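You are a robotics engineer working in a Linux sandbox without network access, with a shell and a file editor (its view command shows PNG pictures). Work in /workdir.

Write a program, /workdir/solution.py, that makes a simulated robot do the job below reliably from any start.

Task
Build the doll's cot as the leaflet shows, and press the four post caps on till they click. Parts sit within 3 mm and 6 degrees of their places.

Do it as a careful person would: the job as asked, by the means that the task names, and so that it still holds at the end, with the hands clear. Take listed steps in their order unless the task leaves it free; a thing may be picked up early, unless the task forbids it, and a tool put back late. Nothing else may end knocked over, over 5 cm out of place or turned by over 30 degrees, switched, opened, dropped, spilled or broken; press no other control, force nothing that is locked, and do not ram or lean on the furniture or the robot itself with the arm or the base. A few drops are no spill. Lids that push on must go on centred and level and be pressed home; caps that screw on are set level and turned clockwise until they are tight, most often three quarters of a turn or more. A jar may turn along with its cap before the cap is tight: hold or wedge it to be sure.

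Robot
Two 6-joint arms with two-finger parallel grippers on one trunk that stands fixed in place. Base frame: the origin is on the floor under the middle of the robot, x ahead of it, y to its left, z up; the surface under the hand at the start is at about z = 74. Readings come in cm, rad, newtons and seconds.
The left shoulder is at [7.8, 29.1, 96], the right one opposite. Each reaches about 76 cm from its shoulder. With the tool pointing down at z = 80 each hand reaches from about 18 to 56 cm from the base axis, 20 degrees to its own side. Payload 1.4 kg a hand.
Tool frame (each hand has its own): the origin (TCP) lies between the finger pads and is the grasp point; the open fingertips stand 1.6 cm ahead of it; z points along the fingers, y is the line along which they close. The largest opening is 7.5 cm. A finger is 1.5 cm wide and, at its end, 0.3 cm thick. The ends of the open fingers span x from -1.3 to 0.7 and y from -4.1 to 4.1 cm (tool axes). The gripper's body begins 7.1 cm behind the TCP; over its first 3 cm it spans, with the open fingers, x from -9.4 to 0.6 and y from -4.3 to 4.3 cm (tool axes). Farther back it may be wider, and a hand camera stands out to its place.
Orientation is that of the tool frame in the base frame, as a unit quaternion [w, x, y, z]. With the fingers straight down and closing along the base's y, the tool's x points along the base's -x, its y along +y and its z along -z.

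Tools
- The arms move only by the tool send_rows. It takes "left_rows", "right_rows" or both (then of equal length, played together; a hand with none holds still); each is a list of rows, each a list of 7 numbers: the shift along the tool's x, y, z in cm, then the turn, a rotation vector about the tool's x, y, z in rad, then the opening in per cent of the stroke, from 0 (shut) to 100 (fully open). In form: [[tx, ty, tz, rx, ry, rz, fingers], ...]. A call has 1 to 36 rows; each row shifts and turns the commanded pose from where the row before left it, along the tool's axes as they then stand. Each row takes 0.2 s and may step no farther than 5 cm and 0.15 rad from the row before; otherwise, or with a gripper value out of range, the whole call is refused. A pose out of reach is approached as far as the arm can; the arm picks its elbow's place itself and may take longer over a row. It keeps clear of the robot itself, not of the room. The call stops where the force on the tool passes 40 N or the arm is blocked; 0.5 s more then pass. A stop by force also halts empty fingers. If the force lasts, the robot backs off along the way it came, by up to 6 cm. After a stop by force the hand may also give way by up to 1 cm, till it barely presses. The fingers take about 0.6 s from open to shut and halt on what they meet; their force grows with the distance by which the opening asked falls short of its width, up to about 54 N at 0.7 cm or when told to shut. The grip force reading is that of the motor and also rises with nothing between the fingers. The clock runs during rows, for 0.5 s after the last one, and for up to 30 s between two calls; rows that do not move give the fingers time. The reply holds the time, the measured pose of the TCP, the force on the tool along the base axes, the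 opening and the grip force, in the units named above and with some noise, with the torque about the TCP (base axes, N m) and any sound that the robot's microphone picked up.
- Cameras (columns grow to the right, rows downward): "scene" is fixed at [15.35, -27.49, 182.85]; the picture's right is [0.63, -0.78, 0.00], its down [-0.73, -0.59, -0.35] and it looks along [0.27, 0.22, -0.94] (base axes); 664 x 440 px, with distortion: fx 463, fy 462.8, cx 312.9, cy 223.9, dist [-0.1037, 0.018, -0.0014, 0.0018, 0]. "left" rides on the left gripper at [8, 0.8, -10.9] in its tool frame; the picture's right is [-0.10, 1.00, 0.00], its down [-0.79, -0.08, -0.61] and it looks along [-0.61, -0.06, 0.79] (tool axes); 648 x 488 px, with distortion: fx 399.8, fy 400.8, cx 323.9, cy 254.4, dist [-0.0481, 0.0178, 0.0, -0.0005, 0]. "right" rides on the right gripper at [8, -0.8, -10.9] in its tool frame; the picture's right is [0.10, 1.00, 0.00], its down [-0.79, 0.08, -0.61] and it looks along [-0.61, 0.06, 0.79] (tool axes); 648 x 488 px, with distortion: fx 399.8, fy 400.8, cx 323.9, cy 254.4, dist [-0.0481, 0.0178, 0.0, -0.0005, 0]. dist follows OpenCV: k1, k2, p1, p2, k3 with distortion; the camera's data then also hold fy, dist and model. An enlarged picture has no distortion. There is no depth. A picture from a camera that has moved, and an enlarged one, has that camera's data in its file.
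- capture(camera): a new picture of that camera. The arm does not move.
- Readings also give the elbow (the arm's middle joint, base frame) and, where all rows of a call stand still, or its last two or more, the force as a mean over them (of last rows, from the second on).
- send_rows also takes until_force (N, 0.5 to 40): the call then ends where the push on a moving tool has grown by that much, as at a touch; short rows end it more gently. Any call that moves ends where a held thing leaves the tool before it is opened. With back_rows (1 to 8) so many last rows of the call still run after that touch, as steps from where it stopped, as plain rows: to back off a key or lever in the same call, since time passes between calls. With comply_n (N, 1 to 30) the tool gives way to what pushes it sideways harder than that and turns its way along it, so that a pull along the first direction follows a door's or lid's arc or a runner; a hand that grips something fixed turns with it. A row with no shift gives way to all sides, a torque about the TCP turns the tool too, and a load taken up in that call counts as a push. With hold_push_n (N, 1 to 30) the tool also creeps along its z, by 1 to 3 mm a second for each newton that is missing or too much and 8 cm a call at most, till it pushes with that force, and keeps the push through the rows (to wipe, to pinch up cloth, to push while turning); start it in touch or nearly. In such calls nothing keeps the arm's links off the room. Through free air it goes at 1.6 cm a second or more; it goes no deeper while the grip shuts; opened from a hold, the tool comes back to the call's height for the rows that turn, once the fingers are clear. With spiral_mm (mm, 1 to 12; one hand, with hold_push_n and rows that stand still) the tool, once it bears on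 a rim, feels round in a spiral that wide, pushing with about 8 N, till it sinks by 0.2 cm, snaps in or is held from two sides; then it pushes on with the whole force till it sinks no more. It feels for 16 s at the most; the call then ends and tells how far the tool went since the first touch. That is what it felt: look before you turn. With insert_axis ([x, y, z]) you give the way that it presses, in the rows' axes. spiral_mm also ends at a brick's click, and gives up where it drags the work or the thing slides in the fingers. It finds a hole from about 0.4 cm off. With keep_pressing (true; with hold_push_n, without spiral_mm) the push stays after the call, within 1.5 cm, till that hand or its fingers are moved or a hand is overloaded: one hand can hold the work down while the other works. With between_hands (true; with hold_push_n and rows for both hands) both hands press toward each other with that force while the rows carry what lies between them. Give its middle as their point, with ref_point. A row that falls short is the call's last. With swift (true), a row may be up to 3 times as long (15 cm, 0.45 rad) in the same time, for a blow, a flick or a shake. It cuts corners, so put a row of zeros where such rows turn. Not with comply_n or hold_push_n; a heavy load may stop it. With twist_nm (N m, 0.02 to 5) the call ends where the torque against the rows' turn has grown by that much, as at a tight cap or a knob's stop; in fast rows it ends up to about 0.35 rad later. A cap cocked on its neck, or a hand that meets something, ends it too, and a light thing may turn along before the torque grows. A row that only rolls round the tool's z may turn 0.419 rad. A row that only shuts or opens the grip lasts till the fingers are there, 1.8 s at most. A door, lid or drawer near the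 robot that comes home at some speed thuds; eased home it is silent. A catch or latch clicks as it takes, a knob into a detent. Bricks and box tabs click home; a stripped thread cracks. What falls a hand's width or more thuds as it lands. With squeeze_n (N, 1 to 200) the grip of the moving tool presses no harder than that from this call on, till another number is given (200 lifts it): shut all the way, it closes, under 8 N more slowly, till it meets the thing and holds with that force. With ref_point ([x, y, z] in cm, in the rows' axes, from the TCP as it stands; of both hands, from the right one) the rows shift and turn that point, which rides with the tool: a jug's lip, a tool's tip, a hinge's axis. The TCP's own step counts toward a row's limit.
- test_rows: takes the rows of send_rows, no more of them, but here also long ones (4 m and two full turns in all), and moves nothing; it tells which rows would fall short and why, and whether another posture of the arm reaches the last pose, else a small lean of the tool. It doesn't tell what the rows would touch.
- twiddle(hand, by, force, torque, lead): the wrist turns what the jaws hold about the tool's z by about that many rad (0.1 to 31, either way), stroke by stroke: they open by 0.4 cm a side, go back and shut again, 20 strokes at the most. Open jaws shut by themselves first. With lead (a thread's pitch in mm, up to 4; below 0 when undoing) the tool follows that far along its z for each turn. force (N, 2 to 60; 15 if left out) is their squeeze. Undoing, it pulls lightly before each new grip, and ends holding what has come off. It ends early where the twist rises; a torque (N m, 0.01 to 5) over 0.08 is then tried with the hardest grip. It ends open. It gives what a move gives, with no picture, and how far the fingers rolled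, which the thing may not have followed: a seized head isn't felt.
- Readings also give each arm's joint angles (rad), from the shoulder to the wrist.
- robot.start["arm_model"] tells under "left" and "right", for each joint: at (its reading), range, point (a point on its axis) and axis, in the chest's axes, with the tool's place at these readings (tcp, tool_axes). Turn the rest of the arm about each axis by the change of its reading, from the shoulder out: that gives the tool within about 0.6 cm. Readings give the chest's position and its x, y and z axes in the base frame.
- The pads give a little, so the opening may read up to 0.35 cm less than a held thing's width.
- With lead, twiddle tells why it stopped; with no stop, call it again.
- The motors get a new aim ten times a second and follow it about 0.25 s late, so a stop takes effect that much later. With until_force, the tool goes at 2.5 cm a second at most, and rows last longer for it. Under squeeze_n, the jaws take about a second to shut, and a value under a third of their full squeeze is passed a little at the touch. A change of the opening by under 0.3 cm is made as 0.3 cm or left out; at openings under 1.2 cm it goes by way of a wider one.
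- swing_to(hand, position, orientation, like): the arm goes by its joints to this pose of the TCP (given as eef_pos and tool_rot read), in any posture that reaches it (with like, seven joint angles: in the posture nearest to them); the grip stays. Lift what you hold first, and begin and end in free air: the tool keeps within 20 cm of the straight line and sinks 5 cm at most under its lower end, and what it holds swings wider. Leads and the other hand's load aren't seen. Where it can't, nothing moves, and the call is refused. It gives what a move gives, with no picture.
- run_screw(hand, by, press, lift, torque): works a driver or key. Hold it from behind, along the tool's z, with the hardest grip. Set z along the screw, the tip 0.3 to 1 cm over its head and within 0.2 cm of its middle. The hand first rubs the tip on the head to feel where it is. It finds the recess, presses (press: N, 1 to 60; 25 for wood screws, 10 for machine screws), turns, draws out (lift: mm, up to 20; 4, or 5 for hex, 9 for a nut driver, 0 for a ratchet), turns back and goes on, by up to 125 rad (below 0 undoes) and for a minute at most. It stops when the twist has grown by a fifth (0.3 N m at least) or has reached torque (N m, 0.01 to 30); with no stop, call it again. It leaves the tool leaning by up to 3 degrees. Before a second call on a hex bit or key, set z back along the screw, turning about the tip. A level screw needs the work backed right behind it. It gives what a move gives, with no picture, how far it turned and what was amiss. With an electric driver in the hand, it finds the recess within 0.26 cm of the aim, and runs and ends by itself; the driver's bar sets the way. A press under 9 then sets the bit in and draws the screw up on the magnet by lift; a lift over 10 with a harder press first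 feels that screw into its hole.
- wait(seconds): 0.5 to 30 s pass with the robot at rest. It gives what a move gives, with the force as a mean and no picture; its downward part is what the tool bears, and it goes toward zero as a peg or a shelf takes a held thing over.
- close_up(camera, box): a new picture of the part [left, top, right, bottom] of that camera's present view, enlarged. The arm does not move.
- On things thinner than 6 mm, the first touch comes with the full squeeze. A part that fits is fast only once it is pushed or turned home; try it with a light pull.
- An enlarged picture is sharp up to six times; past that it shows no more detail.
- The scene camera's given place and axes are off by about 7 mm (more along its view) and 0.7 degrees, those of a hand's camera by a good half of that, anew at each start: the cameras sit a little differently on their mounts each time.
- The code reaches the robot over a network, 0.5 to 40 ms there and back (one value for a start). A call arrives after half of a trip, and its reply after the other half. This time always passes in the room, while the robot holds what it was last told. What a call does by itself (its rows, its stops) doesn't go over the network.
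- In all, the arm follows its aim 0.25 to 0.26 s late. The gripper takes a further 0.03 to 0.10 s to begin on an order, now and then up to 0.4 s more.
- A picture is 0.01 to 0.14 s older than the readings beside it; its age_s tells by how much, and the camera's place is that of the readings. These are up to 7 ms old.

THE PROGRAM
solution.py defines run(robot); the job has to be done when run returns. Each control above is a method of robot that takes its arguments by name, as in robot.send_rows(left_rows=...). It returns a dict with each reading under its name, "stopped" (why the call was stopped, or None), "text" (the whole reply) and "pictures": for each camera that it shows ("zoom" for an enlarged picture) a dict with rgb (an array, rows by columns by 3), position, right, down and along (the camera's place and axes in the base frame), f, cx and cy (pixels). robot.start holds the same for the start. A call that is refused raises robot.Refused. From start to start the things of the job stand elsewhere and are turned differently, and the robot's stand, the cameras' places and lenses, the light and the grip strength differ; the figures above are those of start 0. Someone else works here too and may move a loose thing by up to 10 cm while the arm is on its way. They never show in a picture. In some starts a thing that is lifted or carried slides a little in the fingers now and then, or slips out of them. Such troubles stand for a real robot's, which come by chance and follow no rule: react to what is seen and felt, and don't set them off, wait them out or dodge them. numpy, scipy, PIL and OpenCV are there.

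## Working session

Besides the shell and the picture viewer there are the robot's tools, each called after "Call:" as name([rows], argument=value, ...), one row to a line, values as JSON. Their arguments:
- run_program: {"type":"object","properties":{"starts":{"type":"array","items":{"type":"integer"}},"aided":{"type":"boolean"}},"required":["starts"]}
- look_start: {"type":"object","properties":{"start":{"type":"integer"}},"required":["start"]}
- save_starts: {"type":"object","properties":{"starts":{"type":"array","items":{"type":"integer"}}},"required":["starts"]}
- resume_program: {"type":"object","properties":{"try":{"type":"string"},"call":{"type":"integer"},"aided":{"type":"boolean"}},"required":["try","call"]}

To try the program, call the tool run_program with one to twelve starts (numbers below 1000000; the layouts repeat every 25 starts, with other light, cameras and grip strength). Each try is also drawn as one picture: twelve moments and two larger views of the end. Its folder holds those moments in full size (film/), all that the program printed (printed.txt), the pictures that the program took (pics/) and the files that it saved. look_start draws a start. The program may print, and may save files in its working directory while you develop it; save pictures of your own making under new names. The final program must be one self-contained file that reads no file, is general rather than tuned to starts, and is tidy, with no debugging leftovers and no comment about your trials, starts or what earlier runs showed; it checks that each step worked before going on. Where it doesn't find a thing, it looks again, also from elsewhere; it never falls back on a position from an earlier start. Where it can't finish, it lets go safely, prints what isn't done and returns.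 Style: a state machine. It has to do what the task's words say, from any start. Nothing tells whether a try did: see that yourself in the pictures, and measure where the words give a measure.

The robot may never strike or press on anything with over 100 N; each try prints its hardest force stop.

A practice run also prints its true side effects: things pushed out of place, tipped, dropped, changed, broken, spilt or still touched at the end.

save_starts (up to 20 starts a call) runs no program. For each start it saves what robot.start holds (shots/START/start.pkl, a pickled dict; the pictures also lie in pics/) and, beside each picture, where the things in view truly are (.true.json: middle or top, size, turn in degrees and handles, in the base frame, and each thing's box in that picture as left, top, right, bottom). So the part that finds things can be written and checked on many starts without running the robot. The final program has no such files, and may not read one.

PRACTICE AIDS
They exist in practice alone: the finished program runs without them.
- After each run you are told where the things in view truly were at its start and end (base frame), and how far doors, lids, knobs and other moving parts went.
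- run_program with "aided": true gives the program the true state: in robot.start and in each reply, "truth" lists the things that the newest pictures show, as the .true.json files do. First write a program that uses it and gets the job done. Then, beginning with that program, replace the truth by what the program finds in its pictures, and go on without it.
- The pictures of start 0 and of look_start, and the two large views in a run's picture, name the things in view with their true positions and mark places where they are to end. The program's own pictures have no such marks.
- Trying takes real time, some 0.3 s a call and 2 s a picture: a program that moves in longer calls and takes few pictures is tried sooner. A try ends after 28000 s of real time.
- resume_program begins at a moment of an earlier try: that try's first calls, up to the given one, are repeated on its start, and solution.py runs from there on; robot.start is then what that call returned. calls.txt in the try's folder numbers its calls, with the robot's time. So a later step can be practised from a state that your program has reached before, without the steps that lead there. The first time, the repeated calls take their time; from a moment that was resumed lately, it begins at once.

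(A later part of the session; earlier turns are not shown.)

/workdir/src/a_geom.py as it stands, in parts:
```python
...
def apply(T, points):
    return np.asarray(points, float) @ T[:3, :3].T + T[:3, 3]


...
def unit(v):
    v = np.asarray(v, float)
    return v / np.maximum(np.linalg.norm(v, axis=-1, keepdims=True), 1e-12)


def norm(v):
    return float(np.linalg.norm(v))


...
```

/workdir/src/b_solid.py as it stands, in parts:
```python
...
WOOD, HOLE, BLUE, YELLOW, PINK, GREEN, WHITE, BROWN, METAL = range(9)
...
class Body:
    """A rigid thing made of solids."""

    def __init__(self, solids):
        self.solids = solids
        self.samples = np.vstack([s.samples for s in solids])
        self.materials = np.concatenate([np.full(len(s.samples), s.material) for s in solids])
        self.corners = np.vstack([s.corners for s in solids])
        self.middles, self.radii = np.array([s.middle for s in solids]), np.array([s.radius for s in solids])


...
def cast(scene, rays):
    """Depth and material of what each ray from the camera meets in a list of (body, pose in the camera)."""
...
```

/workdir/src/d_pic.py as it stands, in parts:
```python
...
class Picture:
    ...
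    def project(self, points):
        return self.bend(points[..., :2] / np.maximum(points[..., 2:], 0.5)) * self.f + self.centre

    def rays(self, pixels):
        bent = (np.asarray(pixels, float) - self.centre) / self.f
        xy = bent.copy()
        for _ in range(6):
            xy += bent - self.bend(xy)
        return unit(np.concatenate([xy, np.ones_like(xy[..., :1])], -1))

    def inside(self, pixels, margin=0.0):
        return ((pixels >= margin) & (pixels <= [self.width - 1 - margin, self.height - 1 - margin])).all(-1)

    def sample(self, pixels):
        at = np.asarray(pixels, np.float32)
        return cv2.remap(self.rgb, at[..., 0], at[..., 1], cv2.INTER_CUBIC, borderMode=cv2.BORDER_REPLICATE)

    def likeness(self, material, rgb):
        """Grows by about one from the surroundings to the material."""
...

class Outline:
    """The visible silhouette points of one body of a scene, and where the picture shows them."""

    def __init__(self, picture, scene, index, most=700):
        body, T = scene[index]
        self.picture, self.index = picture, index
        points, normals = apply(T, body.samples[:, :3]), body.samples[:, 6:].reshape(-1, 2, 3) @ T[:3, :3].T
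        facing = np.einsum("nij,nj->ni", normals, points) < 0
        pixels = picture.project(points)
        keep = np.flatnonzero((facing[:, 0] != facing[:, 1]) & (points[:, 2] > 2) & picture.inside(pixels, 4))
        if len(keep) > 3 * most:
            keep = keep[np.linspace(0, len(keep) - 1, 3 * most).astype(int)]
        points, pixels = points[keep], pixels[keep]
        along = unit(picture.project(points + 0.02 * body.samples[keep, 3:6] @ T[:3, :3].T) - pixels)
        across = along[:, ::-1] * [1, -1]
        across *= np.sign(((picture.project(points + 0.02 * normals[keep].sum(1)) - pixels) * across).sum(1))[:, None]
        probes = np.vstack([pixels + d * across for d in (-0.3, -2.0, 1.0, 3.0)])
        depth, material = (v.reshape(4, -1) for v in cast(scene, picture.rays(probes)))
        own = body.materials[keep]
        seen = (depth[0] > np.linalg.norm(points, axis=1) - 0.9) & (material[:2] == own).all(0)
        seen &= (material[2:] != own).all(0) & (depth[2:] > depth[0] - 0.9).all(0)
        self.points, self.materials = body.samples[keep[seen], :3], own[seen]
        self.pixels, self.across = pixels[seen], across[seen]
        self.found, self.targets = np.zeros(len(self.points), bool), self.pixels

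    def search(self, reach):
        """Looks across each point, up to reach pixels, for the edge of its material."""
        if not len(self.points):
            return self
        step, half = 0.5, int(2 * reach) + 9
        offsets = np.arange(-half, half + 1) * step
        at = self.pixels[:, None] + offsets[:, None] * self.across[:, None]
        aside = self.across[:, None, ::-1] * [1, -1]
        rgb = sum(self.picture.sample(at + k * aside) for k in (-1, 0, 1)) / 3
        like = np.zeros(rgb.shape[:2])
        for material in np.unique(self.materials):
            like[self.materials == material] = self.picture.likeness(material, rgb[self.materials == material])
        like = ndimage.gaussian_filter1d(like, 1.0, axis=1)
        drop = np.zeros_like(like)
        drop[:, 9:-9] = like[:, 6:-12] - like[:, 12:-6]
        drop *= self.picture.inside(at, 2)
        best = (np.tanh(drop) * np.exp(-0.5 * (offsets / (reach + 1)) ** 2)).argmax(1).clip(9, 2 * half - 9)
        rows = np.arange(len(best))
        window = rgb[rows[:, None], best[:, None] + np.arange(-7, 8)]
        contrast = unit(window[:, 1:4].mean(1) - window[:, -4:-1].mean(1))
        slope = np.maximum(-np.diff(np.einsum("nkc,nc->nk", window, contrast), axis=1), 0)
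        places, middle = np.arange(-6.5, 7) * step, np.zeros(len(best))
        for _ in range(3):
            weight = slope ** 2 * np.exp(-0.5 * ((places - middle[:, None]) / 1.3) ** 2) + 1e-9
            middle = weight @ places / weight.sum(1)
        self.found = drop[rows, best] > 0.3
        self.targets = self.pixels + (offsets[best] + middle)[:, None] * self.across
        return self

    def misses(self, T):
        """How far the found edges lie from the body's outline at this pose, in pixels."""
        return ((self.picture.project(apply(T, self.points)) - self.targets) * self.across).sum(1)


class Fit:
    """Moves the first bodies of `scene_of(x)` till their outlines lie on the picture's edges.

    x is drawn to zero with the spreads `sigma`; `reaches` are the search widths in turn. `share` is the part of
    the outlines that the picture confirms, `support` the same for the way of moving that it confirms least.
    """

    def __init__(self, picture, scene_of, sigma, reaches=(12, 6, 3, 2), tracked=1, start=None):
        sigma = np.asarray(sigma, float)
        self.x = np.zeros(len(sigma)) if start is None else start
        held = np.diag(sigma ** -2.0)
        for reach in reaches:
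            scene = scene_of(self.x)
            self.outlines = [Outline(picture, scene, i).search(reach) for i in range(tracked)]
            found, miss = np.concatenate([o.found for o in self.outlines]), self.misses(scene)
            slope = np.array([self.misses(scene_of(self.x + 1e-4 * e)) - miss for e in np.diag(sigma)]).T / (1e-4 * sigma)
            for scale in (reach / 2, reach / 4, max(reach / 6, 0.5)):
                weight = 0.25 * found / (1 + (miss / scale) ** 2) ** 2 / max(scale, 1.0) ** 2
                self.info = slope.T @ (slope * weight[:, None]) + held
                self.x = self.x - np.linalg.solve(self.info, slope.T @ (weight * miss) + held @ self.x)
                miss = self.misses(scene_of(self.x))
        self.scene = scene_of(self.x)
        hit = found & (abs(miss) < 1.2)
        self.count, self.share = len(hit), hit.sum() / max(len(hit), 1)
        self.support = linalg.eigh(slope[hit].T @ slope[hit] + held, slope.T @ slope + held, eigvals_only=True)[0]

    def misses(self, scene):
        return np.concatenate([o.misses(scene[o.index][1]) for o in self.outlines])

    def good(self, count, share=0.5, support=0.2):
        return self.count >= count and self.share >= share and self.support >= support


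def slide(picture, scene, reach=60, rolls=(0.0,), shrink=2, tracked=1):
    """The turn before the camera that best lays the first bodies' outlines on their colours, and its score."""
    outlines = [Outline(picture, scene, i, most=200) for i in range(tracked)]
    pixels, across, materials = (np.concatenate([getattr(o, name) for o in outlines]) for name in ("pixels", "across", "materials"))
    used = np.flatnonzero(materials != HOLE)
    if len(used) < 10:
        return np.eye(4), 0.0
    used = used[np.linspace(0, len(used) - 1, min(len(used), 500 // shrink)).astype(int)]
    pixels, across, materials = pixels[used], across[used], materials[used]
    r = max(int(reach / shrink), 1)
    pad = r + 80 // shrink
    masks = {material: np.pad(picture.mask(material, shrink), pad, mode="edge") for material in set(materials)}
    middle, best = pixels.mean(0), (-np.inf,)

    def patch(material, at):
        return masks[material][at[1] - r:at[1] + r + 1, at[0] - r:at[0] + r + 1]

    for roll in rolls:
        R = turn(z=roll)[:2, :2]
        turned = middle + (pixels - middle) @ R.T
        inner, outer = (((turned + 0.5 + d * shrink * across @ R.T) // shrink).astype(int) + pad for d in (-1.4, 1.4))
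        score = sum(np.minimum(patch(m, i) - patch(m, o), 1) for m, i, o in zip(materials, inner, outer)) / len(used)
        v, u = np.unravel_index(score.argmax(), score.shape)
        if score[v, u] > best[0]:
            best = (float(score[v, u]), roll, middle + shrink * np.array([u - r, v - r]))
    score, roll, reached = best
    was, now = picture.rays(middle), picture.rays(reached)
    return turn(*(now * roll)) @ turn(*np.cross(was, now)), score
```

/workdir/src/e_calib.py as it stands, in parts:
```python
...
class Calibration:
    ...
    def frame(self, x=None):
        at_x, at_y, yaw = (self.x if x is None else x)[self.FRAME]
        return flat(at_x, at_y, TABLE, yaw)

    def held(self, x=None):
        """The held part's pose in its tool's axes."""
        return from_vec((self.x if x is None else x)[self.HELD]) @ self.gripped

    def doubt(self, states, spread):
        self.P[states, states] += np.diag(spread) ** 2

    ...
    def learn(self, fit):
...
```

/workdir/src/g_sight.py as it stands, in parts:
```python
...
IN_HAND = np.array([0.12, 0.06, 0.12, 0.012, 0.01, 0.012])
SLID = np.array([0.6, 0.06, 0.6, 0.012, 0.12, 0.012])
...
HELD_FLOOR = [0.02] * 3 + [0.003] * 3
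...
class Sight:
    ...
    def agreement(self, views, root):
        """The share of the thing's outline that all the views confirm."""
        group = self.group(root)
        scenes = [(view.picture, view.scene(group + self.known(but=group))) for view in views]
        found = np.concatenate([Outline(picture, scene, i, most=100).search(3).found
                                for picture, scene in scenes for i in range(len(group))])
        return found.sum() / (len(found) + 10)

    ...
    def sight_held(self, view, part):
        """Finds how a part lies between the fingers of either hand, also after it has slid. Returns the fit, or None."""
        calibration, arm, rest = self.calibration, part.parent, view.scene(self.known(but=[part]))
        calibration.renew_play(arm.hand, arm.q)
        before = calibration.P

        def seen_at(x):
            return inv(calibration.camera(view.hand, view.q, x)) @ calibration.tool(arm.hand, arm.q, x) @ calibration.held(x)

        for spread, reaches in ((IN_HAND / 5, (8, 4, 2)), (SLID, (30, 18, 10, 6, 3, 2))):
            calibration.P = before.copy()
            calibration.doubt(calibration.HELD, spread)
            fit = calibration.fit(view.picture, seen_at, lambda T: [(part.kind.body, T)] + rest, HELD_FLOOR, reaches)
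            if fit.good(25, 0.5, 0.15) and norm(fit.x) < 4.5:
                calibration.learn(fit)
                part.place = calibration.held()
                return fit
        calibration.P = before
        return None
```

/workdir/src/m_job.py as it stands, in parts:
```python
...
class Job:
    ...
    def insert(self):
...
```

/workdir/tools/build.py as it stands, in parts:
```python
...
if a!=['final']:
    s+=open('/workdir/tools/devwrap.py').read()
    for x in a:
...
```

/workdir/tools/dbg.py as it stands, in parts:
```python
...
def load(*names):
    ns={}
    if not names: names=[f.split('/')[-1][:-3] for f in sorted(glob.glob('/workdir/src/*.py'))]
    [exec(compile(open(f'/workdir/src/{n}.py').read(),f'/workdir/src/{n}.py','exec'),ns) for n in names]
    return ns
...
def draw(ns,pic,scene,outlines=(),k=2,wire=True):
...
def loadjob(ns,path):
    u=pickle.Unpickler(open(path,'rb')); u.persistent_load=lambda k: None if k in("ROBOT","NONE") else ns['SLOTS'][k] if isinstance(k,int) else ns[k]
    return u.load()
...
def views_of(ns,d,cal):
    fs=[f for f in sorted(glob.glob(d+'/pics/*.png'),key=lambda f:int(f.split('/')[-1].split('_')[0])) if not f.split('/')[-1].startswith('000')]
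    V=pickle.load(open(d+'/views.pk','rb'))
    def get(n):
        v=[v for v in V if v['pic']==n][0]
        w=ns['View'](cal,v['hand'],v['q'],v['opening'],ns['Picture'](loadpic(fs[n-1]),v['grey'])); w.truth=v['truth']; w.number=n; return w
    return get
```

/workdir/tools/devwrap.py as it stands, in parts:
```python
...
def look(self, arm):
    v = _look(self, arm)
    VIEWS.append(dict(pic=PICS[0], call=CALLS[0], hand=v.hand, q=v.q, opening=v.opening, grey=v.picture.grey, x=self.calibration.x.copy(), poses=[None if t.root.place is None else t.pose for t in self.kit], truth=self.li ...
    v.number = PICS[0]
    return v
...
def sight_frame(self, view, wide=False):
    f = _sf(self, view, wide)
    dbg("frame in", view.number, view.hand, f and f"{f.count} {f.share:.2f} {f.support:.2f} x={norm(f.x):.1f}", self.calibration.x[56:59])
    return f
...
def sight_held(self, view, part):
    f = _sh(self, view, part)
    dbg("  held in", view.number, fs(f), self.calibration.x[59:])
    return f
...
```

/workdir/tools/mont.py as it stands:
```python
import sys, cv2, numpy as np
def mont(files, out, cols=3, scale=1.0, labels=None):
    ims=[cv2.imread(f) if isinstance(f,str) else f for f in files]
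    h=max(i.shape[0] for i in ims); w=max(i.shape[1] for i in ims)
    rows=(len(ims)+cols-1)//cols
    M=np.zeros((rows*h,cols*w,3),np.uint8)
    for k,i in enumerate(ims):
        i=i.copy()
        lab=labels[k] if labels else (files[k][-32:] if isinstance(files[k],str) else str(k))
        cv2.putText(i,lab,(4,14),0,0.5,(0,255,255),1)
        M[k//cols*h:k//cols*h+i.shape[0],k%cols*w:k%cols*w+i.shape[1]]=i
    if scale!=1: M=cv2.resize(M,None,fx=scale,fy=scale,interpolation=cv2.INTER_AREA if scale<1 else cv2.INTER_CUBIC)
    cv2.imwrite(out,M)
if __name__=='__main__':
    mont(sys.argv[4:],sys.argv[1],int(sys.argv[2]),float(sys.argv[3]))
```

View /tmp/m.png

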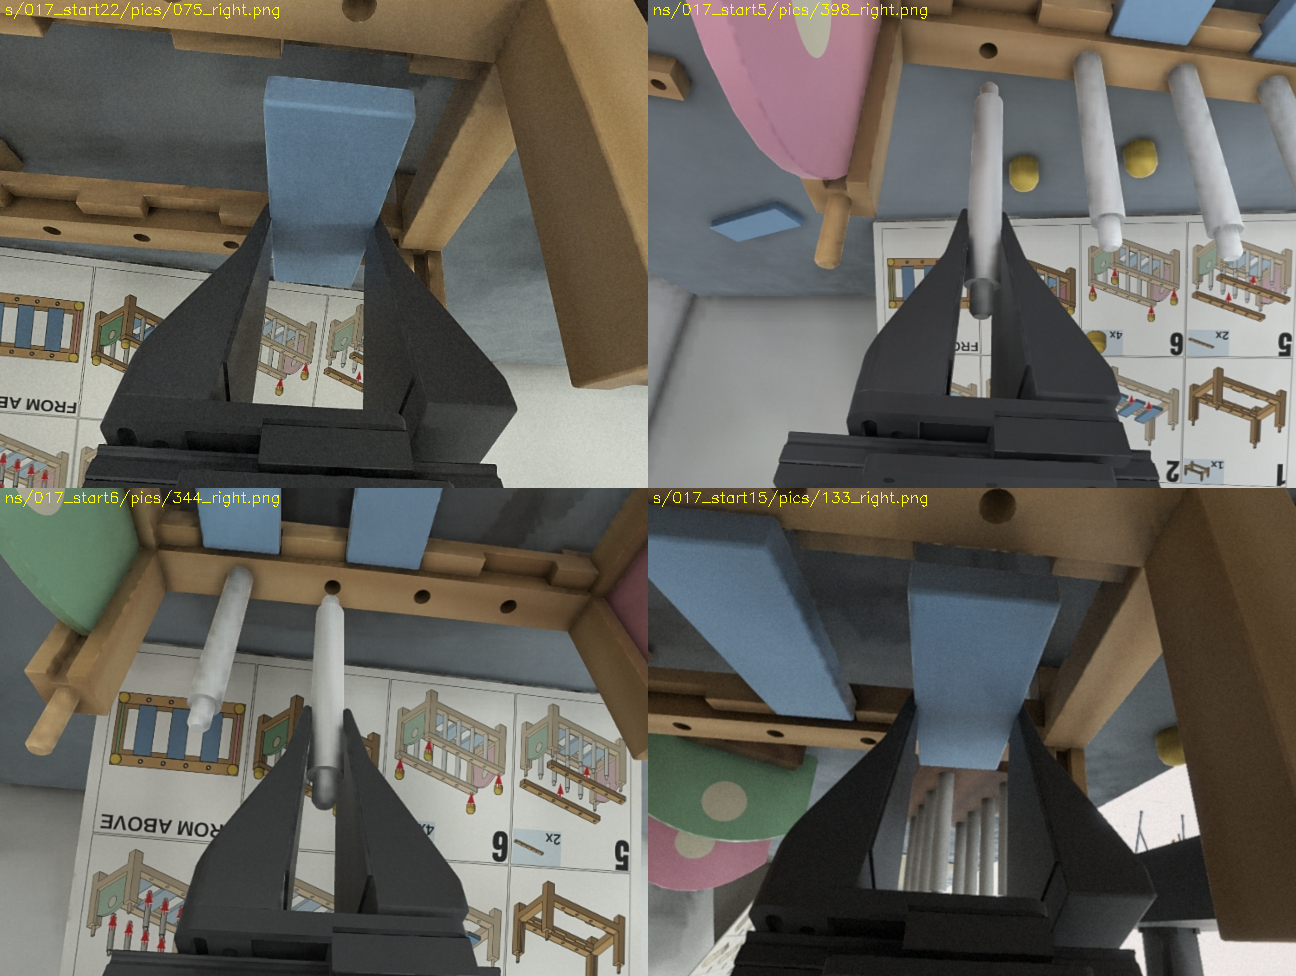

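```bash
cd /workdir && awk '/take .* (head|foot)board/{p=1} p' runs/017_start5/log.txt | grep -v "^  " | grep -v "== " | cut -c1-150 | head -120
```

```text
[110 p28 20s]   loose board rack 28 n=242 0.86 0.63 x=[ 0.1  -0.29 -0.1   0.    0.   -0.01]
[110 p28 20s] change [ 0.299  0.061 -0.098 -0.001  0.004 -0.006]
[114 p28 20s] grasp miss [ 0.003  0.031  0.056 -0.006 -0.028  0.017]
[116 p28 20s] opening 0.49 0.6
[120 p29 20s] frame in 29 left 560 0.92 0.84 x=1.7 [ 36.986 -24.894   1.351]
[120 p29 20s]   held in 29 n=122 0.82 0.46 x=[-0.4  -0.26 -1.09 -0.07 -0.2   0.19] [ 0.068  0.014  0.078 -0.002  0.001 -0.001]
[121 p30 20s] frame in 30 right None [ 36.984 -24.909   1.351]
[127 p31 21s] frame in 31 left 559 0.91 0.78 x=1.0 [ 36.994 -24.917   1.35 ]
[127 p31 21s]   held in 31 n=122 0.83 0.49 x=[-0.07  0.01 -0.57  0.01 -0.23 -0.05] [ 0.077  0.017  0.088 -0.001  0.    -0.002]
[128 p32 21s] frame in 32 right 104 0.99 0.96 x=1.5 [ 36.982 -24.945   1.35 ]
[128 p32 21s] miss [ 0.008  0.026  0.081  0.015 -0.037 -0.001] seen [-0.024 -0.092  0.037  0.018 -0.022 -0.018]
[138 p33 21s] frame in 33 left 528 0.92 0.85 x=0.7 [ 36.987 -24.948   1.35 ]
[138 p33 21s]   held in 33 n=118 0.81 0.47 x=[ 0.43  0.55  0.53 -0.2  -0.23 -0.14] [ 0.091 -0.005  0.086  0.006  0.002 -0.003]
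[139 p34 21s] frame in 34 right 160 1.00 1.00 x=1.2 [ 36.993 -24.944   1.35 ]
[139 p34 21s] miss [-0.007 -0.082  0.069 -0.014 -0.003  0.01 ] seen [ 0.011  0.061  0.041  0.03  -0.017  0.039]
[140 p34 21s]   creep [0.046 0.064 0.466]
[141 p34 21s]   creep [-0.107  0.042 -0.111]
[142 p34 21s]   creep [-0.093  0.078 -0.073]
[143 p34 21s]   glide [-0.148  0.098 -0.163]
[144 p34 21s]   press [-0.157  0.042 -0.221]
[147 p35 21s] frame in 35 left 533 0.93 0.86 x=0.9 [ 36.996 -24.946   1.35 ]
[147 p35 22s]   held in 35 n=119 0.83 0.55 x=[ 0.25  0.14  0.04 -0.05 -0.11 -0.16] [ 0.101 -0.004  0.103  0.007  0.002 -0.003]
[148 p36 22s] frame in 36 right 151 1.00 1.00 x=0.5 [ 37.    -24.945   1.35 ]
[154 p37 22s] frame in 37 left 528 0.92 0.85 x=0.6 [ 37.003 -24.947   1.35 ]
[154 p37 22s]   held in 37 n=117 0.83 0.54 x=[-0.38 -0.1  -0.95  0.03 -0.26  0.13] [ 0.115  0.002  0.125  0.006  0.001 -0.005]
[155 p38 22s] frame in 38 right 167 0.99 0.98 x=1.0 [ 37.002 -24.961   1.349]
[155 p38 22s] miss [ 0.025  0.072 -0.023 -0.002 -0.003  0.007] seen [ 0.048 -0.02   0.008 -0.001  0.    -0.016]
[156 p38 22s]   creep [-0.023 -0.101  0.239]
[157 p38 22s]   creep [-0.007 -0.048  0.297]
[158 p38 22s]   creep [ 0.031  0.007 -0.401]
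[159 p38 22s]   glide [ 0.098  0.003 -1.131]
[160 p38 22s]   press [ 0.127 -0.052 -1.962]
[161 p38 22s]   down [-0.02  -0.064 -0.136]
[162 p38 22s]   home [ 0.048 -0.027 -0.25 ] [-2.2, 1.8, 8.4]
[166 p39 22s] frame in 39 left 603 0.72 0.50 x=0.8 [ 36.992 -24.93    1.349]
[166 p39 23s] placed 70 0.83 [-0.001 -0.005  0.029 -0.023  0.008 -0.   ]
[170 p40 23s]   loose board rack 40 n=240 0.96 0.86 x=[-0.19  0.34 -0.08  0.    0.    0.  ]
[170 p40 23s] change [-0.355 -0.187  0.018  0.001  0.     0.005]
[176 p40 23s] grasp miss [ 0.142 -0.148  0.012  0.016 -0.017 -0.024]
[178 p40 23s] opening 0.52 0.6
[182 p41 23s] frame in 41 left 535 0.89 0.34 x=1.7 [ 37.013 -24.921   1.35 ]
[182 p41 23s]   held in 41 n=136 0.88 0.61 x=[ 0.44  0.26  0.8  -0.17 -0.04  0.02] [-0.064 -0.009 -0.052  0.003  0.    -0.002]
[183 p42 23s] frame in 42 right 120 1.00 1.00 x=0.7 [ 37.003 -24.925   1.35 ]
[189 p43 23s] frame in 43 left 530 0.88 0.35 x=1.1 [ 37.006 -24.924   1.35 ]
[189 p43 23s]   held in 43 n=136 0.90 0.70 x=[ 0.24  0.    0.42  0.01  0.03 -0.04] [-0.057 -0.017 -0.069  0.006  0.001 -0.003]
[190 p44 24s] frame in 44 right 126 1.00 1.00 x=0.7 [ 37.011 -24.928   1.351]
[190 p44 24s] miss [ 0.015 -0.016  0.046  0.003 -0.015  0.01 ] seen [ 0.067 -0.003  0.037  0.014 -0.023  0.016]
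[199 p45 24s] frame in 45 left 508 0.87 0.38 x=0.5 [ 37.011 -24.927   1.351]
[199 p45 24s]   held in 45 n=131 0.89 0.70 x=[-0.13  0.31 -0.03 -0.12 -0.08  0.  ] [-0.066 -0.016 -0.06   0.006  0.001 -0.003]
[200 p46 24s] frame in 46 right 175 0.99 0.97 x=0.9 [ 37.01  -24.939   1.351]
[200 p46 24s] miss [ 0.018  0.012  0.047  0.009 -0.025 -0.012] seen [-0.012 -0.014  0.038  0.008 -0.022 -0.013]
[201 p46 24s]   creep [ 0.043 -0.026  0.351]
[202 p46 24s]   creep [ 0.003 -0.043 -0.057]
[203 p46 24s]   creep [-0.049 -0.036 -0.038]
[204 p46 24s]   glide [ 0.016  0.01  -0.972]
[205 p46 24s]   press [-0.039 -0.109 -1.524]
[206 p46 24s]   down [-0.035  0.087 -0.009]
[207 p46 24s]   home [ 0.054 -0.001 -0.087] [-1.8, -0.3, 8.5]
[211 p47 24s] frame in 47 left 495 0.88 0.23 x=0.6 [ 37.016 -24.93    1.352]
[211 p47 24s] placed 71 0.94 [ 0.002 -0.002  0.098 -0.017  0.005 -0.001]
[215 p48 24s]   loose spindle stand 48 n=616 0.83 0.48 x=[0.29 0.29 0.2  0.01 0.01 0.01]
[215 p48 24s] change [0.378 0.257 0.572 0.007 0.005 0.013]
[220 p48 24s] grasp miss [ 0.138  0.001  0.131  0.025 -0.055 -0.029]
[222 p48 24s] opening 1.09 1.24
[225 p49 25s] frame in 49 right 295 0.94 0.58 x=1.1 [ 37.021 -24.975   1.351]
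[225 p49 25s]   held in 49 n=86 0.88 0.28 x=[ 0.04 -0.07  0.04  0.12 -0.13 -0.01] [ 0.014  0.004 -0.006  0.001 -0.    -0.   ]
[232 p50 25s] frame in 50 right 277 0.95 0.61 x=0.5 [ 37.019 -24.973   1.35 ]
[232 p50 25s]   held in 50 n=92 0.85 0.30 x=[-0.01 -0.05  0.01  0.11 -0.02 -0.01] [ 0.022  0.004 -0.011  0.001 -0.001  0.   ]
[232 p50 25s] miss [ 0.045  0.037  0.034  0.011 -0.026 -0.002] seen [ 0.058  0.055  0.05   0.015 -0.025 -0.004]
[233 p50 25s]   creep [-0.046  0.126  0.192]
[234 p50 25s]   creep [-0.009 -0.275  0.036]
[235 p50 25s]   creep [ 0.019  0.115 -0.115]
[236 p50 25s]   glide [ 0.033 -0.034 -0.439]
[237 p50 25s]   press [ 0.067 -0.074 -1.237]
[238 p50 25s]   down [ 0.022 -0.051  0.022]
[239 p50 25s]   home [ 0.076 -0.046 -0.031] [2.9, 0.7, 7.0]
[243 p51 25s] frame in 51 right 282 0.96 0.63 x=0.5 [ 37.036 -24.94    1.352]
[243 p51 25s] placed 114 0.92 [-0.004  0.001  0.061  0.001 -0.007 -0.   ]
[246 p52 26s]   loose spindle stand 52 n=537 0.82 0.50 x=[-0.01 -0.1   0.19  0.    0.01 -0.  ]
[246 p52 26s] change [-0.027 -0.098  0.028 -0.004 -0.007 -0.002]
[251 p52 26s] grasp miss [ 0.049 -0.005  0.068  0.019 -0.002 -0.009]
[253 p52 26s] opening 1.09 1.24
[257 p53 26s] frame in 53 right 269 0.96 0.83 x=1.1 [ 37.025 -24.967   1.35 ]
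[257 p53 27s]   held in 53 n=88 0.85 0.24 x=[-0.06  0.05  0.18  0.08  0.01  0.03] [-0.006  0.001 -0.02  -0.001 -0.001 -0.   ]
[263 p54 27s] frame in 54 right 290 0.92 0.66 x=0.7 [ 37.019 -24.967   1.351]
[263 p54 27s]   held in 54 n=95 0.81 0.28 x=[ 0.12 -0.08  0.39  0.25  0.01  0.03] [ 0.073 -0.003 -0.292  0.    -0.008 -0.001]
[263 p54 27s] miss [ 0.031  0.002 -0.059  0.002 -0.017 -0.009] seen [ 0.175  0.021 -0.239  0.021  0.013 -0.009]
[268 p55 27s] frame in 55 right 286 0.96 0.79 x=1.1 [ 37.016 -24.969   1.35 ]
[268 p55 27s]   held in 55 n=96 0.81 0.31 x=[ 0.05 -0.1   0.08  0.01  0.01  0.02] [ 0.095 -0.006 -0.322  0.    -0.011 -0.001]
[268 p55 27s] miss [ 0.079 -0.05   0.109 -0.01  -0.021 -0.001] seen [ 0.022 -0.06   0.016 -0.008  0.007 -0.004]
[269 p55 27s]   creep [-0.035  0.057  0.443]
[270 p55 27s]   creep [-0.063  0.195  0.209]
[271 p55 27s]   creep [-0.112  0.161  0.19 ]
[272 p55 27s]   glide [-0.097  0.185  0.17 ]
[273 p55 27s]   press [-0.144  0.153  0.13 ]
[276 p56 27s] frame in 56 right 292 0.97 0.84 x=1.0 [ 37.013 -24.976   1.35 ]
[276 p56 27s]   held in 56 n=97 0.84 0.36 x=[ 0.04 -0.07  0.04  0.01  0.01  0.01] [ 0.106 -0.008 -0.337  0.    -0.011 -0.001]
[281 p57 27s] frame in 57 right 286 0.93 0.68 x=0.3 [ 37.012 -24.976   1.35 ]
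[281 p57 27s]   held in 57 n=97 0.81 0.34 x=[ 0.03 -0.07  0.05 -0.01 -0.01  0.01] [ 0.111 -0.009 -0.349  0.    -0.012 -0.001]
[281 p57 27s] miss [ 0.031  0.006  0.078  0.009 -0.043 -0.   ] seen [ 0.013  0.009  0.053  0.011 -0.038 -0.001]
[282 p57 27s]   creep [-0.044 -0.02   0.391]
[283 p57 27s]   creep [ 0.066 -0.13   0.012]
[284 p57 27s]   creep [ 0.013 -0.129 -0.046]
[285 p57 27s]   glide [-0.047 -0.152 -0.496]
[286 p57 27s]   press [ 0.033 -0.237 -0.938]
[287 p57 27s]   down [ 0.029 -0.18   0.289]
[288 p57 27s]   home [ 0.046 -0.222  0.221] [0.0, 0.2, 9.9]
[289 p57 27s]   home [ 0.077 -0.225  0.151] [-1.6, 0.6, 12.2]
[290 p57 27s]   home [ 0.073 -0.262  0.103] [-2.3, 0.1, 15.9]
[294 p58 27s] frame in 58 right 287 0.94 0.68 x=0.5 [ 36.982 -24.951   1.349]
[294 p58 28s] placed 117 0.89 [-0.    -0.003  0.021 -0.001 -0.013  0.   ]
[298 p59 28s]   loose spindle stand 59 n=502 0.69 0.32 x=[-0.01  0.02  0.2   0.    0.01 -0.  ]
[298 p59 28s] change [-0.009  0.022  0.023  0.001  0.003 -0.003]
[303 p59 28s] grasp miss [ 0.135  0.064  0.293  0.035 -0.042  0.016]
[305 p59 28s] opening 1.09 1.24
[309 p60 29s] frame in 60 right 251 0.94 0.79 x=0.6 [ 36.971 -24.965   1.35 ]
[309 p60 29s]   held in 60 n=94 0.82 0.29 x=[ 0.02 -0.04  0.41  0.28  0.08  0.03] [ 0.077 -0.006 -0.283 -0.    -0.013 -0.   ]
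[317 p61 29s] frame in 61 right 264 0.93 0.81 x=0.7 [ 36.978 -24.964   1.35 ]
[317 p61 29s]   held in 61 n=96 0.82 0.32 x=[ 0.07 -0.12  0.08  0.05 -0.02  0.02] [ 0.11  -0.009 -0.319 -0.001 -0.017 -0.   ]
[317 p61 29s] miss [-0.081 -0.042  0.074 -0.007 -0.018 -0.005] seen [-0.006 -0.009  0.08  -0.002 -0.009  0.002]
```

```bash
cd /workdir && cat >> tools/dbg.py <<'E'
def restore(ns,d,n,state=None):
    """job as it was just before picture n was used; the view"""
    V=pickle.load(open(d+'/views.pk','rb')); v=[v for v in V if v['pic']==n][0]
    fs=sorted(f for f in glob.glob(d+'/state_[0-9]*.pk') if int(f.split('/')[-1].split('_')[1])<v['call'])
    import os; fs.sort(key=os.path.getmtime)
    job,_,_=loadjob(ns,state or fs[-1]); job.calibration.x=v['x'].copy()
    if 'P' in v: job.calibration.P=v['P'].copy(); job.calibration.gripped=v['gripped']; job.link.readings=v['readings']
    else:
        T=ns['forward'](v['hand'],v['q']); x,y,z,w=ns['Rotation'].from_matrix(T[:3,:3]).as_quat()
        job.link.readings=dict(job.link.readings); job.link.readings.update({v['hand']+'_eef_pos':T[:3,3],v['hand']+'_tool_rot':[w,x,y,z]})
    job.sight.frame.place=job.calibration.frame()
    for t in job.sight.kit:
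        if isinstance(t.parent,ns['Arm']): t.place=job.calibration.held()
    return job,views_of(ns,d,job.calibration)(n)
def spyfits(ns):
    fits=[]; init=ns['Fit'].__init__
    def f(self,*a,**k):
        init(self,*a,**k); fits.append(self); print('   fit',self.count,round(self.share,2),round(self.support,2),self.x.round(2))
    ns['Fit'].__init__=f; return fits
E
python3 - <<'E'
s=open('/workdir/tools/devwrap.py').read()
s=s.replace("x=self.calibration.x.copy(), poses","x=self.calibration.x.copy(), P=self.calibration.P.copy(), gripped=self.calibration.gripped, readings={k: v for k, v in self.link.readings.items() if k not in ('pictures', 'truth')}, poses")
open('/workdir/tools/devwrap.py','w').write(s)
E
cat > /tmp/d1.py <<'E'
import sys; sys.path.insert(0,'/workdir/tools')
from dbg import *
ns=load(); globals().update(ns); fits=spyfits(ns); ims=[]
for s,n,what in((22,21,'f'),(5,66,'h'),(6,70,'h'),(15,28,'h'),(15,21,'h'),(15,24,'h')):
    job,v=restore(ns,f'runs/017_start{s}',n); print(s,n); fits.clear()
    job.sight.sight_frame(v)
    if what=='h': fits.clear(); job.sight.sight_held(v,job.plan.thing)
    f=fits[0] if n!=21 or what=='f' else fits[-1]
    im=draw(ns,v.picture,f.scene,f.outlines,k=2,wire=False)
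    ims.append(im[0:720,330:980] if what=='h' else cv2.resize(im,None,fx=.5,fy=.5,interpolation=cv2.INTER_AREA))
mont(ims,'/tmp/m.png',3,0.8)
E
python3 /tmp/d1.py
```

```text
22 21
   fit 258 0.88 0.16 [ 1.65 -0.05  1.33 -0.59  0.41  0.02]
   fit 258 0.88 0.16 [ 1.65 -0.05  1.33 -0.59  0.42  0.02]
   fit 258 0.88 0.16 [ 0.    0.03  1.36 -0.37  0.08 -0.02]
5 66
   fit 175 0.99 0.94 [-0.77  0.17 -0.3   0.17  0.06 -0.3 ]
   fit 90 0.49 0.25 [-0.11  0.13  0.18  0.05 -0.26  0.01]
   fit 94 0.5 0.15 [-0.12  0.07 -0.04  0.22 -0.04  0.01]
6 70
   fit 310 0.93 0.81 [-1.1  -0.03 -0.2   0.07 -0.06 -0.23]
   fit 59 0.78 0.06 [ 0.11 -0.12  0.17 -0.03  0.01  0.01]
   fit 62 0.74 0.04 [ 0.07 -0.    0.1  -0.21 -0.07  0.01]
15 28
   fit 240 0.72 0.46 [ 0.15  0.26 -0.09  0.33 -0.58 -0.07]
   fit 78 0.81 0.03 [ 0.03 -0.03 -0.03 -0.01  0.05  0.01]
   fit 79 0.81 0.02 [ 0.03 -0.04 -0.01  0.02  0.06  0.03]
15 21
   fit 401 0.81 0.55 [-0.58  0.18  0.11  0.17 -0.21  0.33]
   fit 77 0.79 0.04 [ 0.15 -0.02  0.14 -0.    0.03  0.  ]
   fit 79 0.85 0.58 [ 0.06 -0.56 -0.11  0.51  0.03 -0.05]
15 24
   fit 372 0.85 0.61 [ 0.62 -0.89  0.12  0.27  0.08 -0.17]
   fit 79 0.84 0.57 [ 0.   -0.03 -0.01  0.01  0.01  0.01]
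```

View /tmp/m.png

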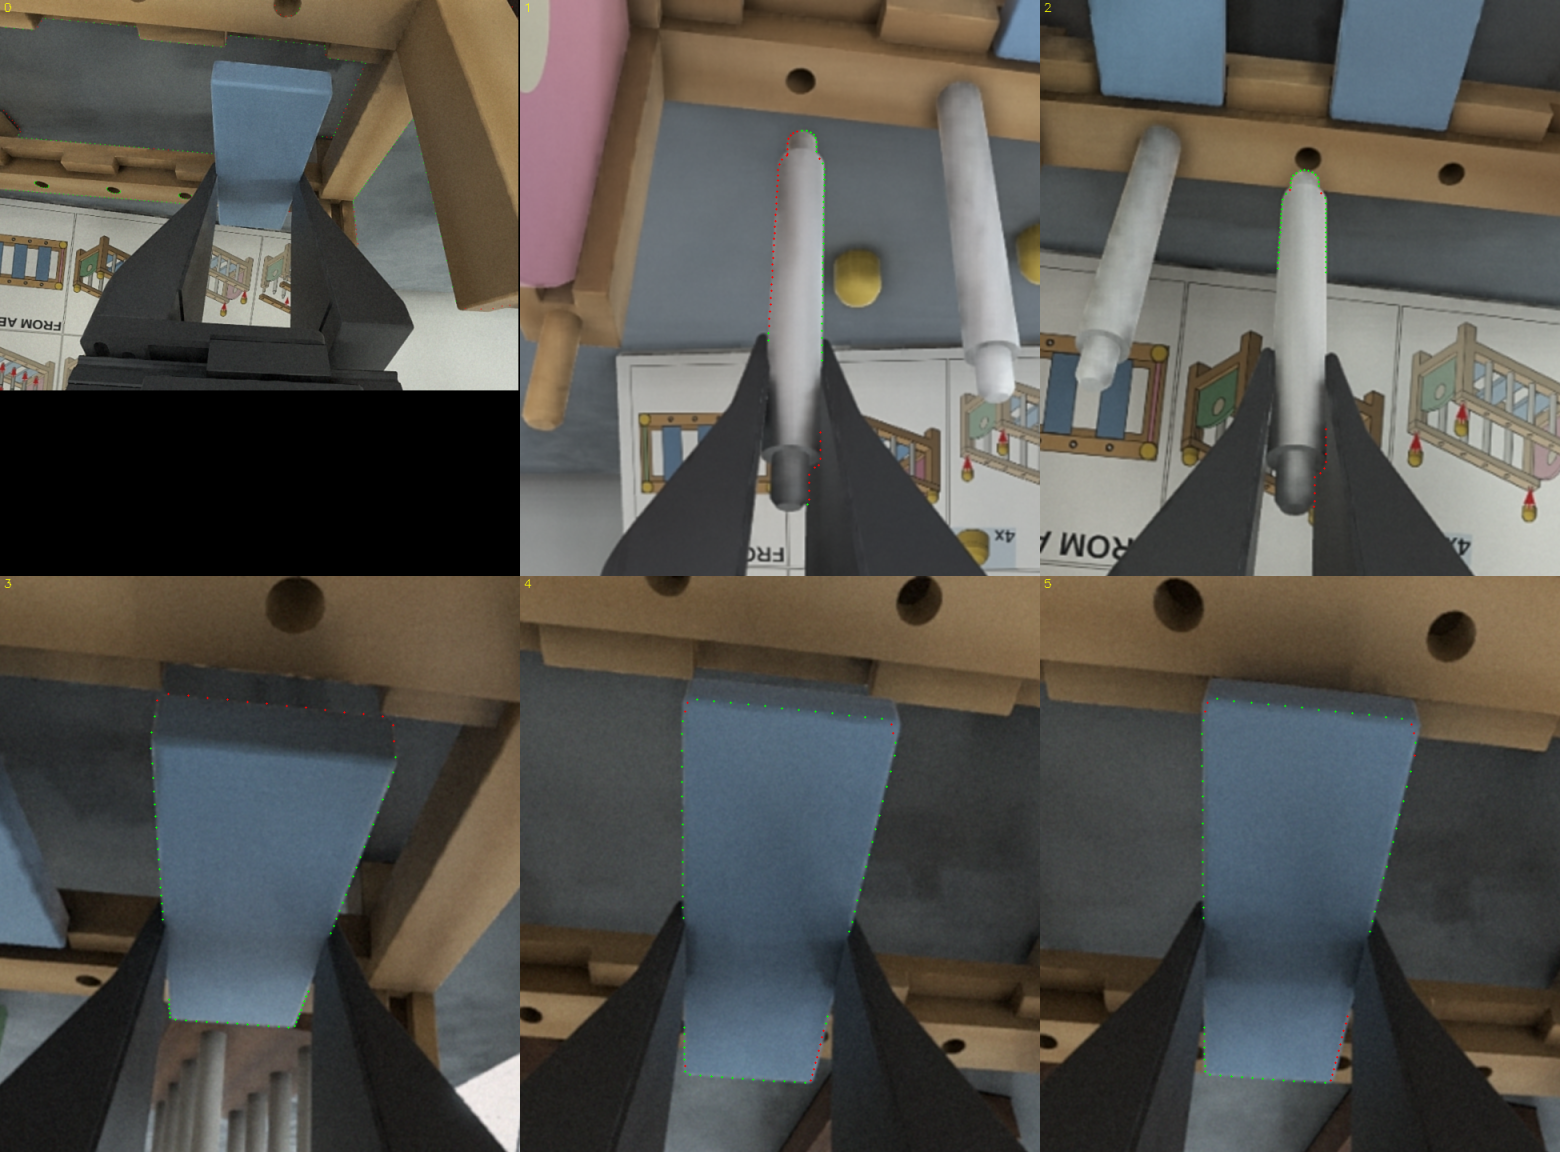

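```bash
cd /workdir && python3 - <<'E'
import pickle
V=pickle.load(open('runs/017_start5/views.pk','rb'))
t=[v for v in V if v['pic']==55][0]['truth']
print(type(t)); 
for x in (t if isinstance(t,list) else t['things'])[:9]: print(x)
E
cat src/*.py > /tmp/all_017.py
```

```text
<class 'list'>
{'name': 'cot frame', 'centre': [37.0, -24.6, 82.0], 'size': [26.0, 15.0, 16.0], 'yaw': -102.0, 'tilt': 0, 'foot_top_z': [74.0, 90.0]}
{'name': 'bed slat', 'centre': [38.5, -18.0, 78.3], 'size': [3.6, 10.4, 1.0], 'yaw': 78.0, 'tilt': 0, 'foot_top_z': [77.8, 78.8]}
{'name': 'bed slat', 'centre': [36.9, -24.6, 78.3], 'size': [3.6, 10.4, 1.0], 'yaw': -102.0, 'tilt': 0, 'foot_top_z': [77.8, 78.8]}
{'name': 'bed slat', 'centre': [63.5, -59.7, 74.5], 'size': [3.6, 10.4, 1.0], 'yaw': 18.0, 'tilt': 0, 'foot_top_z': [74.0, 75.0]}
{'name': 'headboard', 'centre': [34.5, -36.3, 84.4], 'size': [0.6, 11.5, 10.8], 'yaw': -102.0, 'tilt': 0, 'foot_top_z': [79.0, 89.8]}
{'name': 'footboard', 'centre': [39.5, -13.0, 82.9], 'size': [0.6, 11.5, 7.8], 'yaw': -102.0, 'tilt': 0, 'foot_top_z': [79.0, 86.8]}
{'name': 'cot spindle', 'centre': [34.6, 16.6, 80.6], 'size': [1.2, 1.2, 10.7], 'yaw': 180.0, 'tilt': 0, 'foot_top_z': [75.3, 86.0]}
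{'name': 'cot spindle', 'centre': [34.6, 12.1, 80.6], 'size': [1.2, 1.2, 10.7], 'yaw': 180.0, 'tilt': 0, 'foot_top_z': [75.3, 86.0]}
{'name': 'cot spindle', 'centre': [34.6, 7.6, 80.6], 'size': [1.2, 1.2, 10.7], 'yaw': 180.0, 'tilt': 0, 'foot_top_z': [75.3, 86.0]}
```

```bash
cd /workdir && python3 - <<'E'
s=open('src/d_pic.py').read()
a=s.index('class Outline:'); b=s.index('    def misses(self, T):')
s=s[:a]+'''class Outline:
    """Points on the visible edges of one body of a scene, and where the picture shows them.

    They lie on its silhouette against other materials or, for a body that shows them, on its creases.
    """

    def __init__(self, picture, scene, index, most=700):
        body, T = scene[index]
        self.picture, self.index = picture, index
        points, normals = apply(T, body.samples[:, :3]), body.samples[:, 6:].reshape(-1, 2, 3) @ T[:3, :3].T
        facing = (np.einsum("nij,nj->ni", normals, points) < 0).sum(1)
        creases = body.creases & (facing == 2)
        pixels = picture.project(points)
        keep = np.flatnonzero(((facing == 1) | creases) & (points[:, 2] > 2) & picture.inside(pixels, 4))
        if len(keep) > 3 * most:
            keep = keep[np.linspace(0, len(keep) - 1, 3 * most).astype(int)]
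        points, pixels, creases = points[keep], pixels[keep], creases[keep]
        along = unit(picture.project(points + 0.02 * body.samples[keep, 3:6] @ T[:3, :3].T) - pixels)
        across = along[:, ::-1] * [1, -1]
        across *= np.where(((picture.project(points + 0.02 * normals[keep].sum(1)) - pixels) * across).sum(1) < 0, -1, 1)[:, None]
        probes = np.vstack([pixels + d * across for d in (-0.3, -2.0 - 2.0 * creases[:, None], 1.0, 3.0 + creases[:, None])])
        depth, material = (v.reshape(4, -1) for v in cast(scene, picture.rays(probes)))
        own = body.materials[keep]
        seen = (depth[0] > np.linalg.norm(points, axis=1) - 0.9) & (material[:2] == own).all(0)
        seen &= ((material[2:] == own) == creases).all(0) & (depth[2:] > depth[0] - 0.9).all(0)
        self.points, self.materials, self.creases = body.samples[keep[seen], :3], own[seen], creases[seen]
        self.pixels, self.across = pixels[seen], across[seen]
        self.found, self.coloured, self.targets = np.zeros(seen.sum(), bool), np.zeros(seen.sum(), bool), self.pixels

    def search(self, reach):
        """Looks across each point, up to reach pixels, for where its material ends, else for any sharp edge."""
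        if not len(self.points):
            return self
        step, half = 0.5, int(2 * reach) + 9
        offsets = np.arange(-half, half + 1) * step
        at = self.pixels[:, None] + offsets[:, None] * self.across[:, None]
        aside = self.across[:, None, ::-1] * [1, -1]
        rgb = sum(self.picture.sample(at + k * aside) for k in (-1, 0, 1)) / 3
        like = np.zeros(rgb.shape[:2])
        for material in np.unique(self.materials):
            like[self.materials == material] = self.picture.likeness(material, rgb[self.materials == material])
        like, logs = (ndimage.gaussian_filter1d(v, 1.0, axis=1) for v in (like, np.log(np.maximum(rgb, 0) + 20)))
        drop = (like[:, 6:-12] - like[:, 12:-6]) * ~self.creases[:, None]
        sharp = np.linalg.norm(1.5 * (logs[:, 6:-12] - logs[:, 12:-6]) - 0.5 * (logs[:, :-18] - logs[:, 18:]), axis=2)
        usable = self.picture.inside(at[:, 9:-9], 2)
        strength = (np.tanh(drop) + 0.4 * np.tanh(sharp / 0.2)) * usable * np.exp(-0.5 * (offsets[9:-9] / (reach + 1)) ** 2)
        rows, best = np.arange(len(at)), strength.argmax(1)
        self.coloured = (usable & (drop > 0.3))[rows, best]
        self.found = self.coloured | (usable & (sharp > 0.09) & (drop > -0.3))[rows, best]
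        window = rgb[rows[:, None], best[:, None] + np.arange(2, 17)]
        contrast = unit(window[:, 1:4].mean(1) - window[:, -4:-1].mean(1))
        slope = np.maximum(-np.diff(np.einsum("nkc,nc->nk", window, contrast), axis=1), 0)
        places, middle = np.arange(-6.5, 7) * step, np.zeros(len(best))
        for _ in range(3):
            weight = slope ** 2 * np.exp(-0.5 * ((places - middle[:, None]) / 1.3) ** 2) + 1e-9
            middle = weight @ places / weight.sum(1)
        self.targets = self.pixels + (offsets[best + 9] + middle)[:, None] * self.across
        return self

'''+s[b:]
s=s.replace('''            found, miss = np.concatenate([o.found for o in self.outlines]), self.misses(scene)
''','''            found, coloured, creases = (joined(self.outlines, name) for name in ("found", "coloured", "creases"))
            trust, miss = np.where(coloured, 0.25, 0.1 * found), self.misses(scene)
''')
s=s.replace("weight = 0.25 * found / (1 +","weight = trust / (1 +")
s=s.replace('''        self.count, self.share = len(hit), hit.sum() / max(len(hit), 1)
''','''        self.count, self.share = len(hit), hit.sum() / max(len(hit), 1)
        self.colour = (hit & coloured).sum() / max((~creases).sum(), 1)
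''')
s=s.replace('''    the outlines that the picture confirms, `support` the same for the way of moving that it confirms least.
''','''    the outlines that the picture confirms, `colour` the part that has the right colour too, and `support` the
    share for the way of moving that is confirmed least.
''')
s=s.replace('''class Fit:''','''def joined(outlines, name):
    return np.concatenate([getattr(outline, name) for outline in outlines])


class Fit:''')
s=s.replace('''        return self.count >= count and self.share >= share and self.support >= support''','''        return self.count >= count and self.share >= share and self.colour >= 0.75 * share and self.support >= support''')
s=s.replace('''    pixels, across, materials = (np.concatenate([getattr(o, name) for o in outlines]) for name in ("pixels", "across", "materials"))
    used = np.flatnonzero(materials != HOLE)''','''    pixels, across, materials, creases = (joined(outlines, name) for name in ("pixels", "across", "materials", "creases"))
    used = np.flatnonzero((materials != HOLE) & ~creases)''')
open('src/d_pic.py','w').write(s)

s=open('src/b_solid.py').read()
s=s.replace('''    """A rigid thing made of solids."""

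    def __init__(self, solids):
        self.solids = solids
        self.samples = np.vstack([s.samples for s in solids])
''','''    """A rigid thing made of solids. Its square edges count as creases if it is one plain piece, holes aside."""

    def __init__(self, solids):
        self.solids = solids
        self.samples = np.vstack([s.samples for s in solids])
''')
s=s.replace('''        self.corners = np.vstack([s.corners for s in solids])
''','''        plain = sum(s.material != HOLE for s in solids) == 1
        self.creases = plain & (self.materials != HOLE) & ((self.samples[:, 6:9] * self.samples[:, 9:]).sum(1) < 0.3)
        self.corners = np.vstack([s.corners for s in solids])
''')
open('src/b_solid.py','w').write(s)

s=open('src/g_sight.py').read()
s=s.replace('''        found = np.concatenate([Outline(picture, scene, i, most=100).search(3).found
                                for picture, scene in scenes for i in range(len(group))])
        return found.sum() / (len(found) + 10)''','''        outlines = [Outline(picture, scene, i, most=100).search(3) for picture, scene in scenes for i in range(len(group))]
        return joined(outlines, "coloured").sum() / ((~joined(outlines, "creases")).sum() + 10)''')
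a=s.index("        for spread, reaches in ((IN_HAND / 5")
s=s[:a]+'''        def fitted(spread, reaches):
            calibration.P = before.copy()
            calibration.doubt(calibration.HELD, spread)
            return calibration.fit(view.picture, seen_at, lambda T: [(part.kind.body, T)] + rest, HELD_FLOOR, reaches), calibration.P

        fit, doubted = fitted(IN_HAND / 5, (8, 4, 2))
        if not fit.good(25, 0.75, 0.4) or norm(fit.x) > 3:
            for reaches in ((12, 6, 3, 2), (30, 18, 10, 6, 3, 2)):
                slid = fitted(SLID, reaches)
                if slid[0].share + 0.03 * (norm(fit.x) - norm(slid[0].x)) > fit.share + 0.07:
                    fit, doubted = slid
        if not fit.good(25, 0.5, 0.0):
            calibration.P = before
            return None
        calibration.P = doubted
        calibration.learn(fit)
        part.place = calibration.held()
        return fit
'''
open('src/g_sight.py','w').write(s)
E
sed -i "s/round(self.share,2),round(self.support,2)/round(self.share,2),round(self.colour,2),round(self.support,2)/" tools/dbg.py
sed -i 's/{f.share:.2f} {f.support:.2f}/{f.share:.2f} {f.colour:.2f} {f.support:.2f}/' tools/devwrap.py
sed -i 's/(15,24,.h.))/(5,54,"h"))/; s/f=fits\[0\] if n!=21 or what==.f. else fits\[-1\]/f=fits[0]/' /tmp/d1.py; python3 /tmp/d1.py
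```

```text
22 21
   fit 258 0.89 0.88 0.16 [ 1.64 -0.05  1.34 -0.57  0.42  0.04]
   fit 258 0.89 0.88 0.16 [ 1.65 -0.05  1.34 -0.57  0.42  0.04]
   fit 258 0.89 0.88 0.16 [ 0.    0.03  1.36 -0.35  0.08 -0.02]
5 66
   fit 175 0.99 0.99 0.94 [-0.77  0.17 -0.31  0.17  0.06 -0.3 ]
   fit 89 0.76 0.47 0.38 [-0.09  0.11  0.24  0.06 -0.21  0.02]
   fit 97 0.8 0.49 0.57 [-0.09  0.06 -0.01  0.3   0.04  0.02]
   fit 97 0.8 0.49 0.57 [-0.09  0.06 -0.01  0.3   0.04  0.02]
6 70
   fit 310 0.93 0.93 0.81 [-1.1  -0.03 -0.2   0.08 -0.06 -0.23]
   fit 59 0.85 0.78 0.22 [ 0.1  -0.11  0.17 -0.03  0.04  0.01]
   fit 63 0.79 0.75 0.14 [ 0.07 -0.    0.1  -0.23 -0.05  0.01]
   fit 63 0.81 0.75 0.15 [ 0.08 -0.01  0.07 -0.25 -0.08  0.01]
15 28
   fit 239 0.84 0.74 0.57 [ 0.16  0.27 -0.07  0.36 -0.62 -0.06]
   fit 91 0.91 0.81 0.64 [ 0.04 -0.12 -0.03  0.06  0.04  0.03]
15 21
   fit 401 0.83 0.81 0.58 [-0.58  0.18  0.11  0.17 -0.21  0.33]
   fit 89 0.88 0.79 0.49 [ 0.16 -0.2   0.09  0.14  0.03  0.01]
5 54
   fit 290 0.93 0.93 0.66 [-0.23 -0.25  0.51 -0.21 -0.08 -0.16]
   fit 88 0.86 0.85 0.32 [-0.    0.16  0.26  0.09 -0.04  0.04]
   fit 95 0.83 0.82 0.36 [ 0.09 -0.08  0.4   0.24  0.01  0.02]
   fit 95 0.82 0.82 0.31 [ 0.09 -0.08  0.39  0.25  0.01  0.02]
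```

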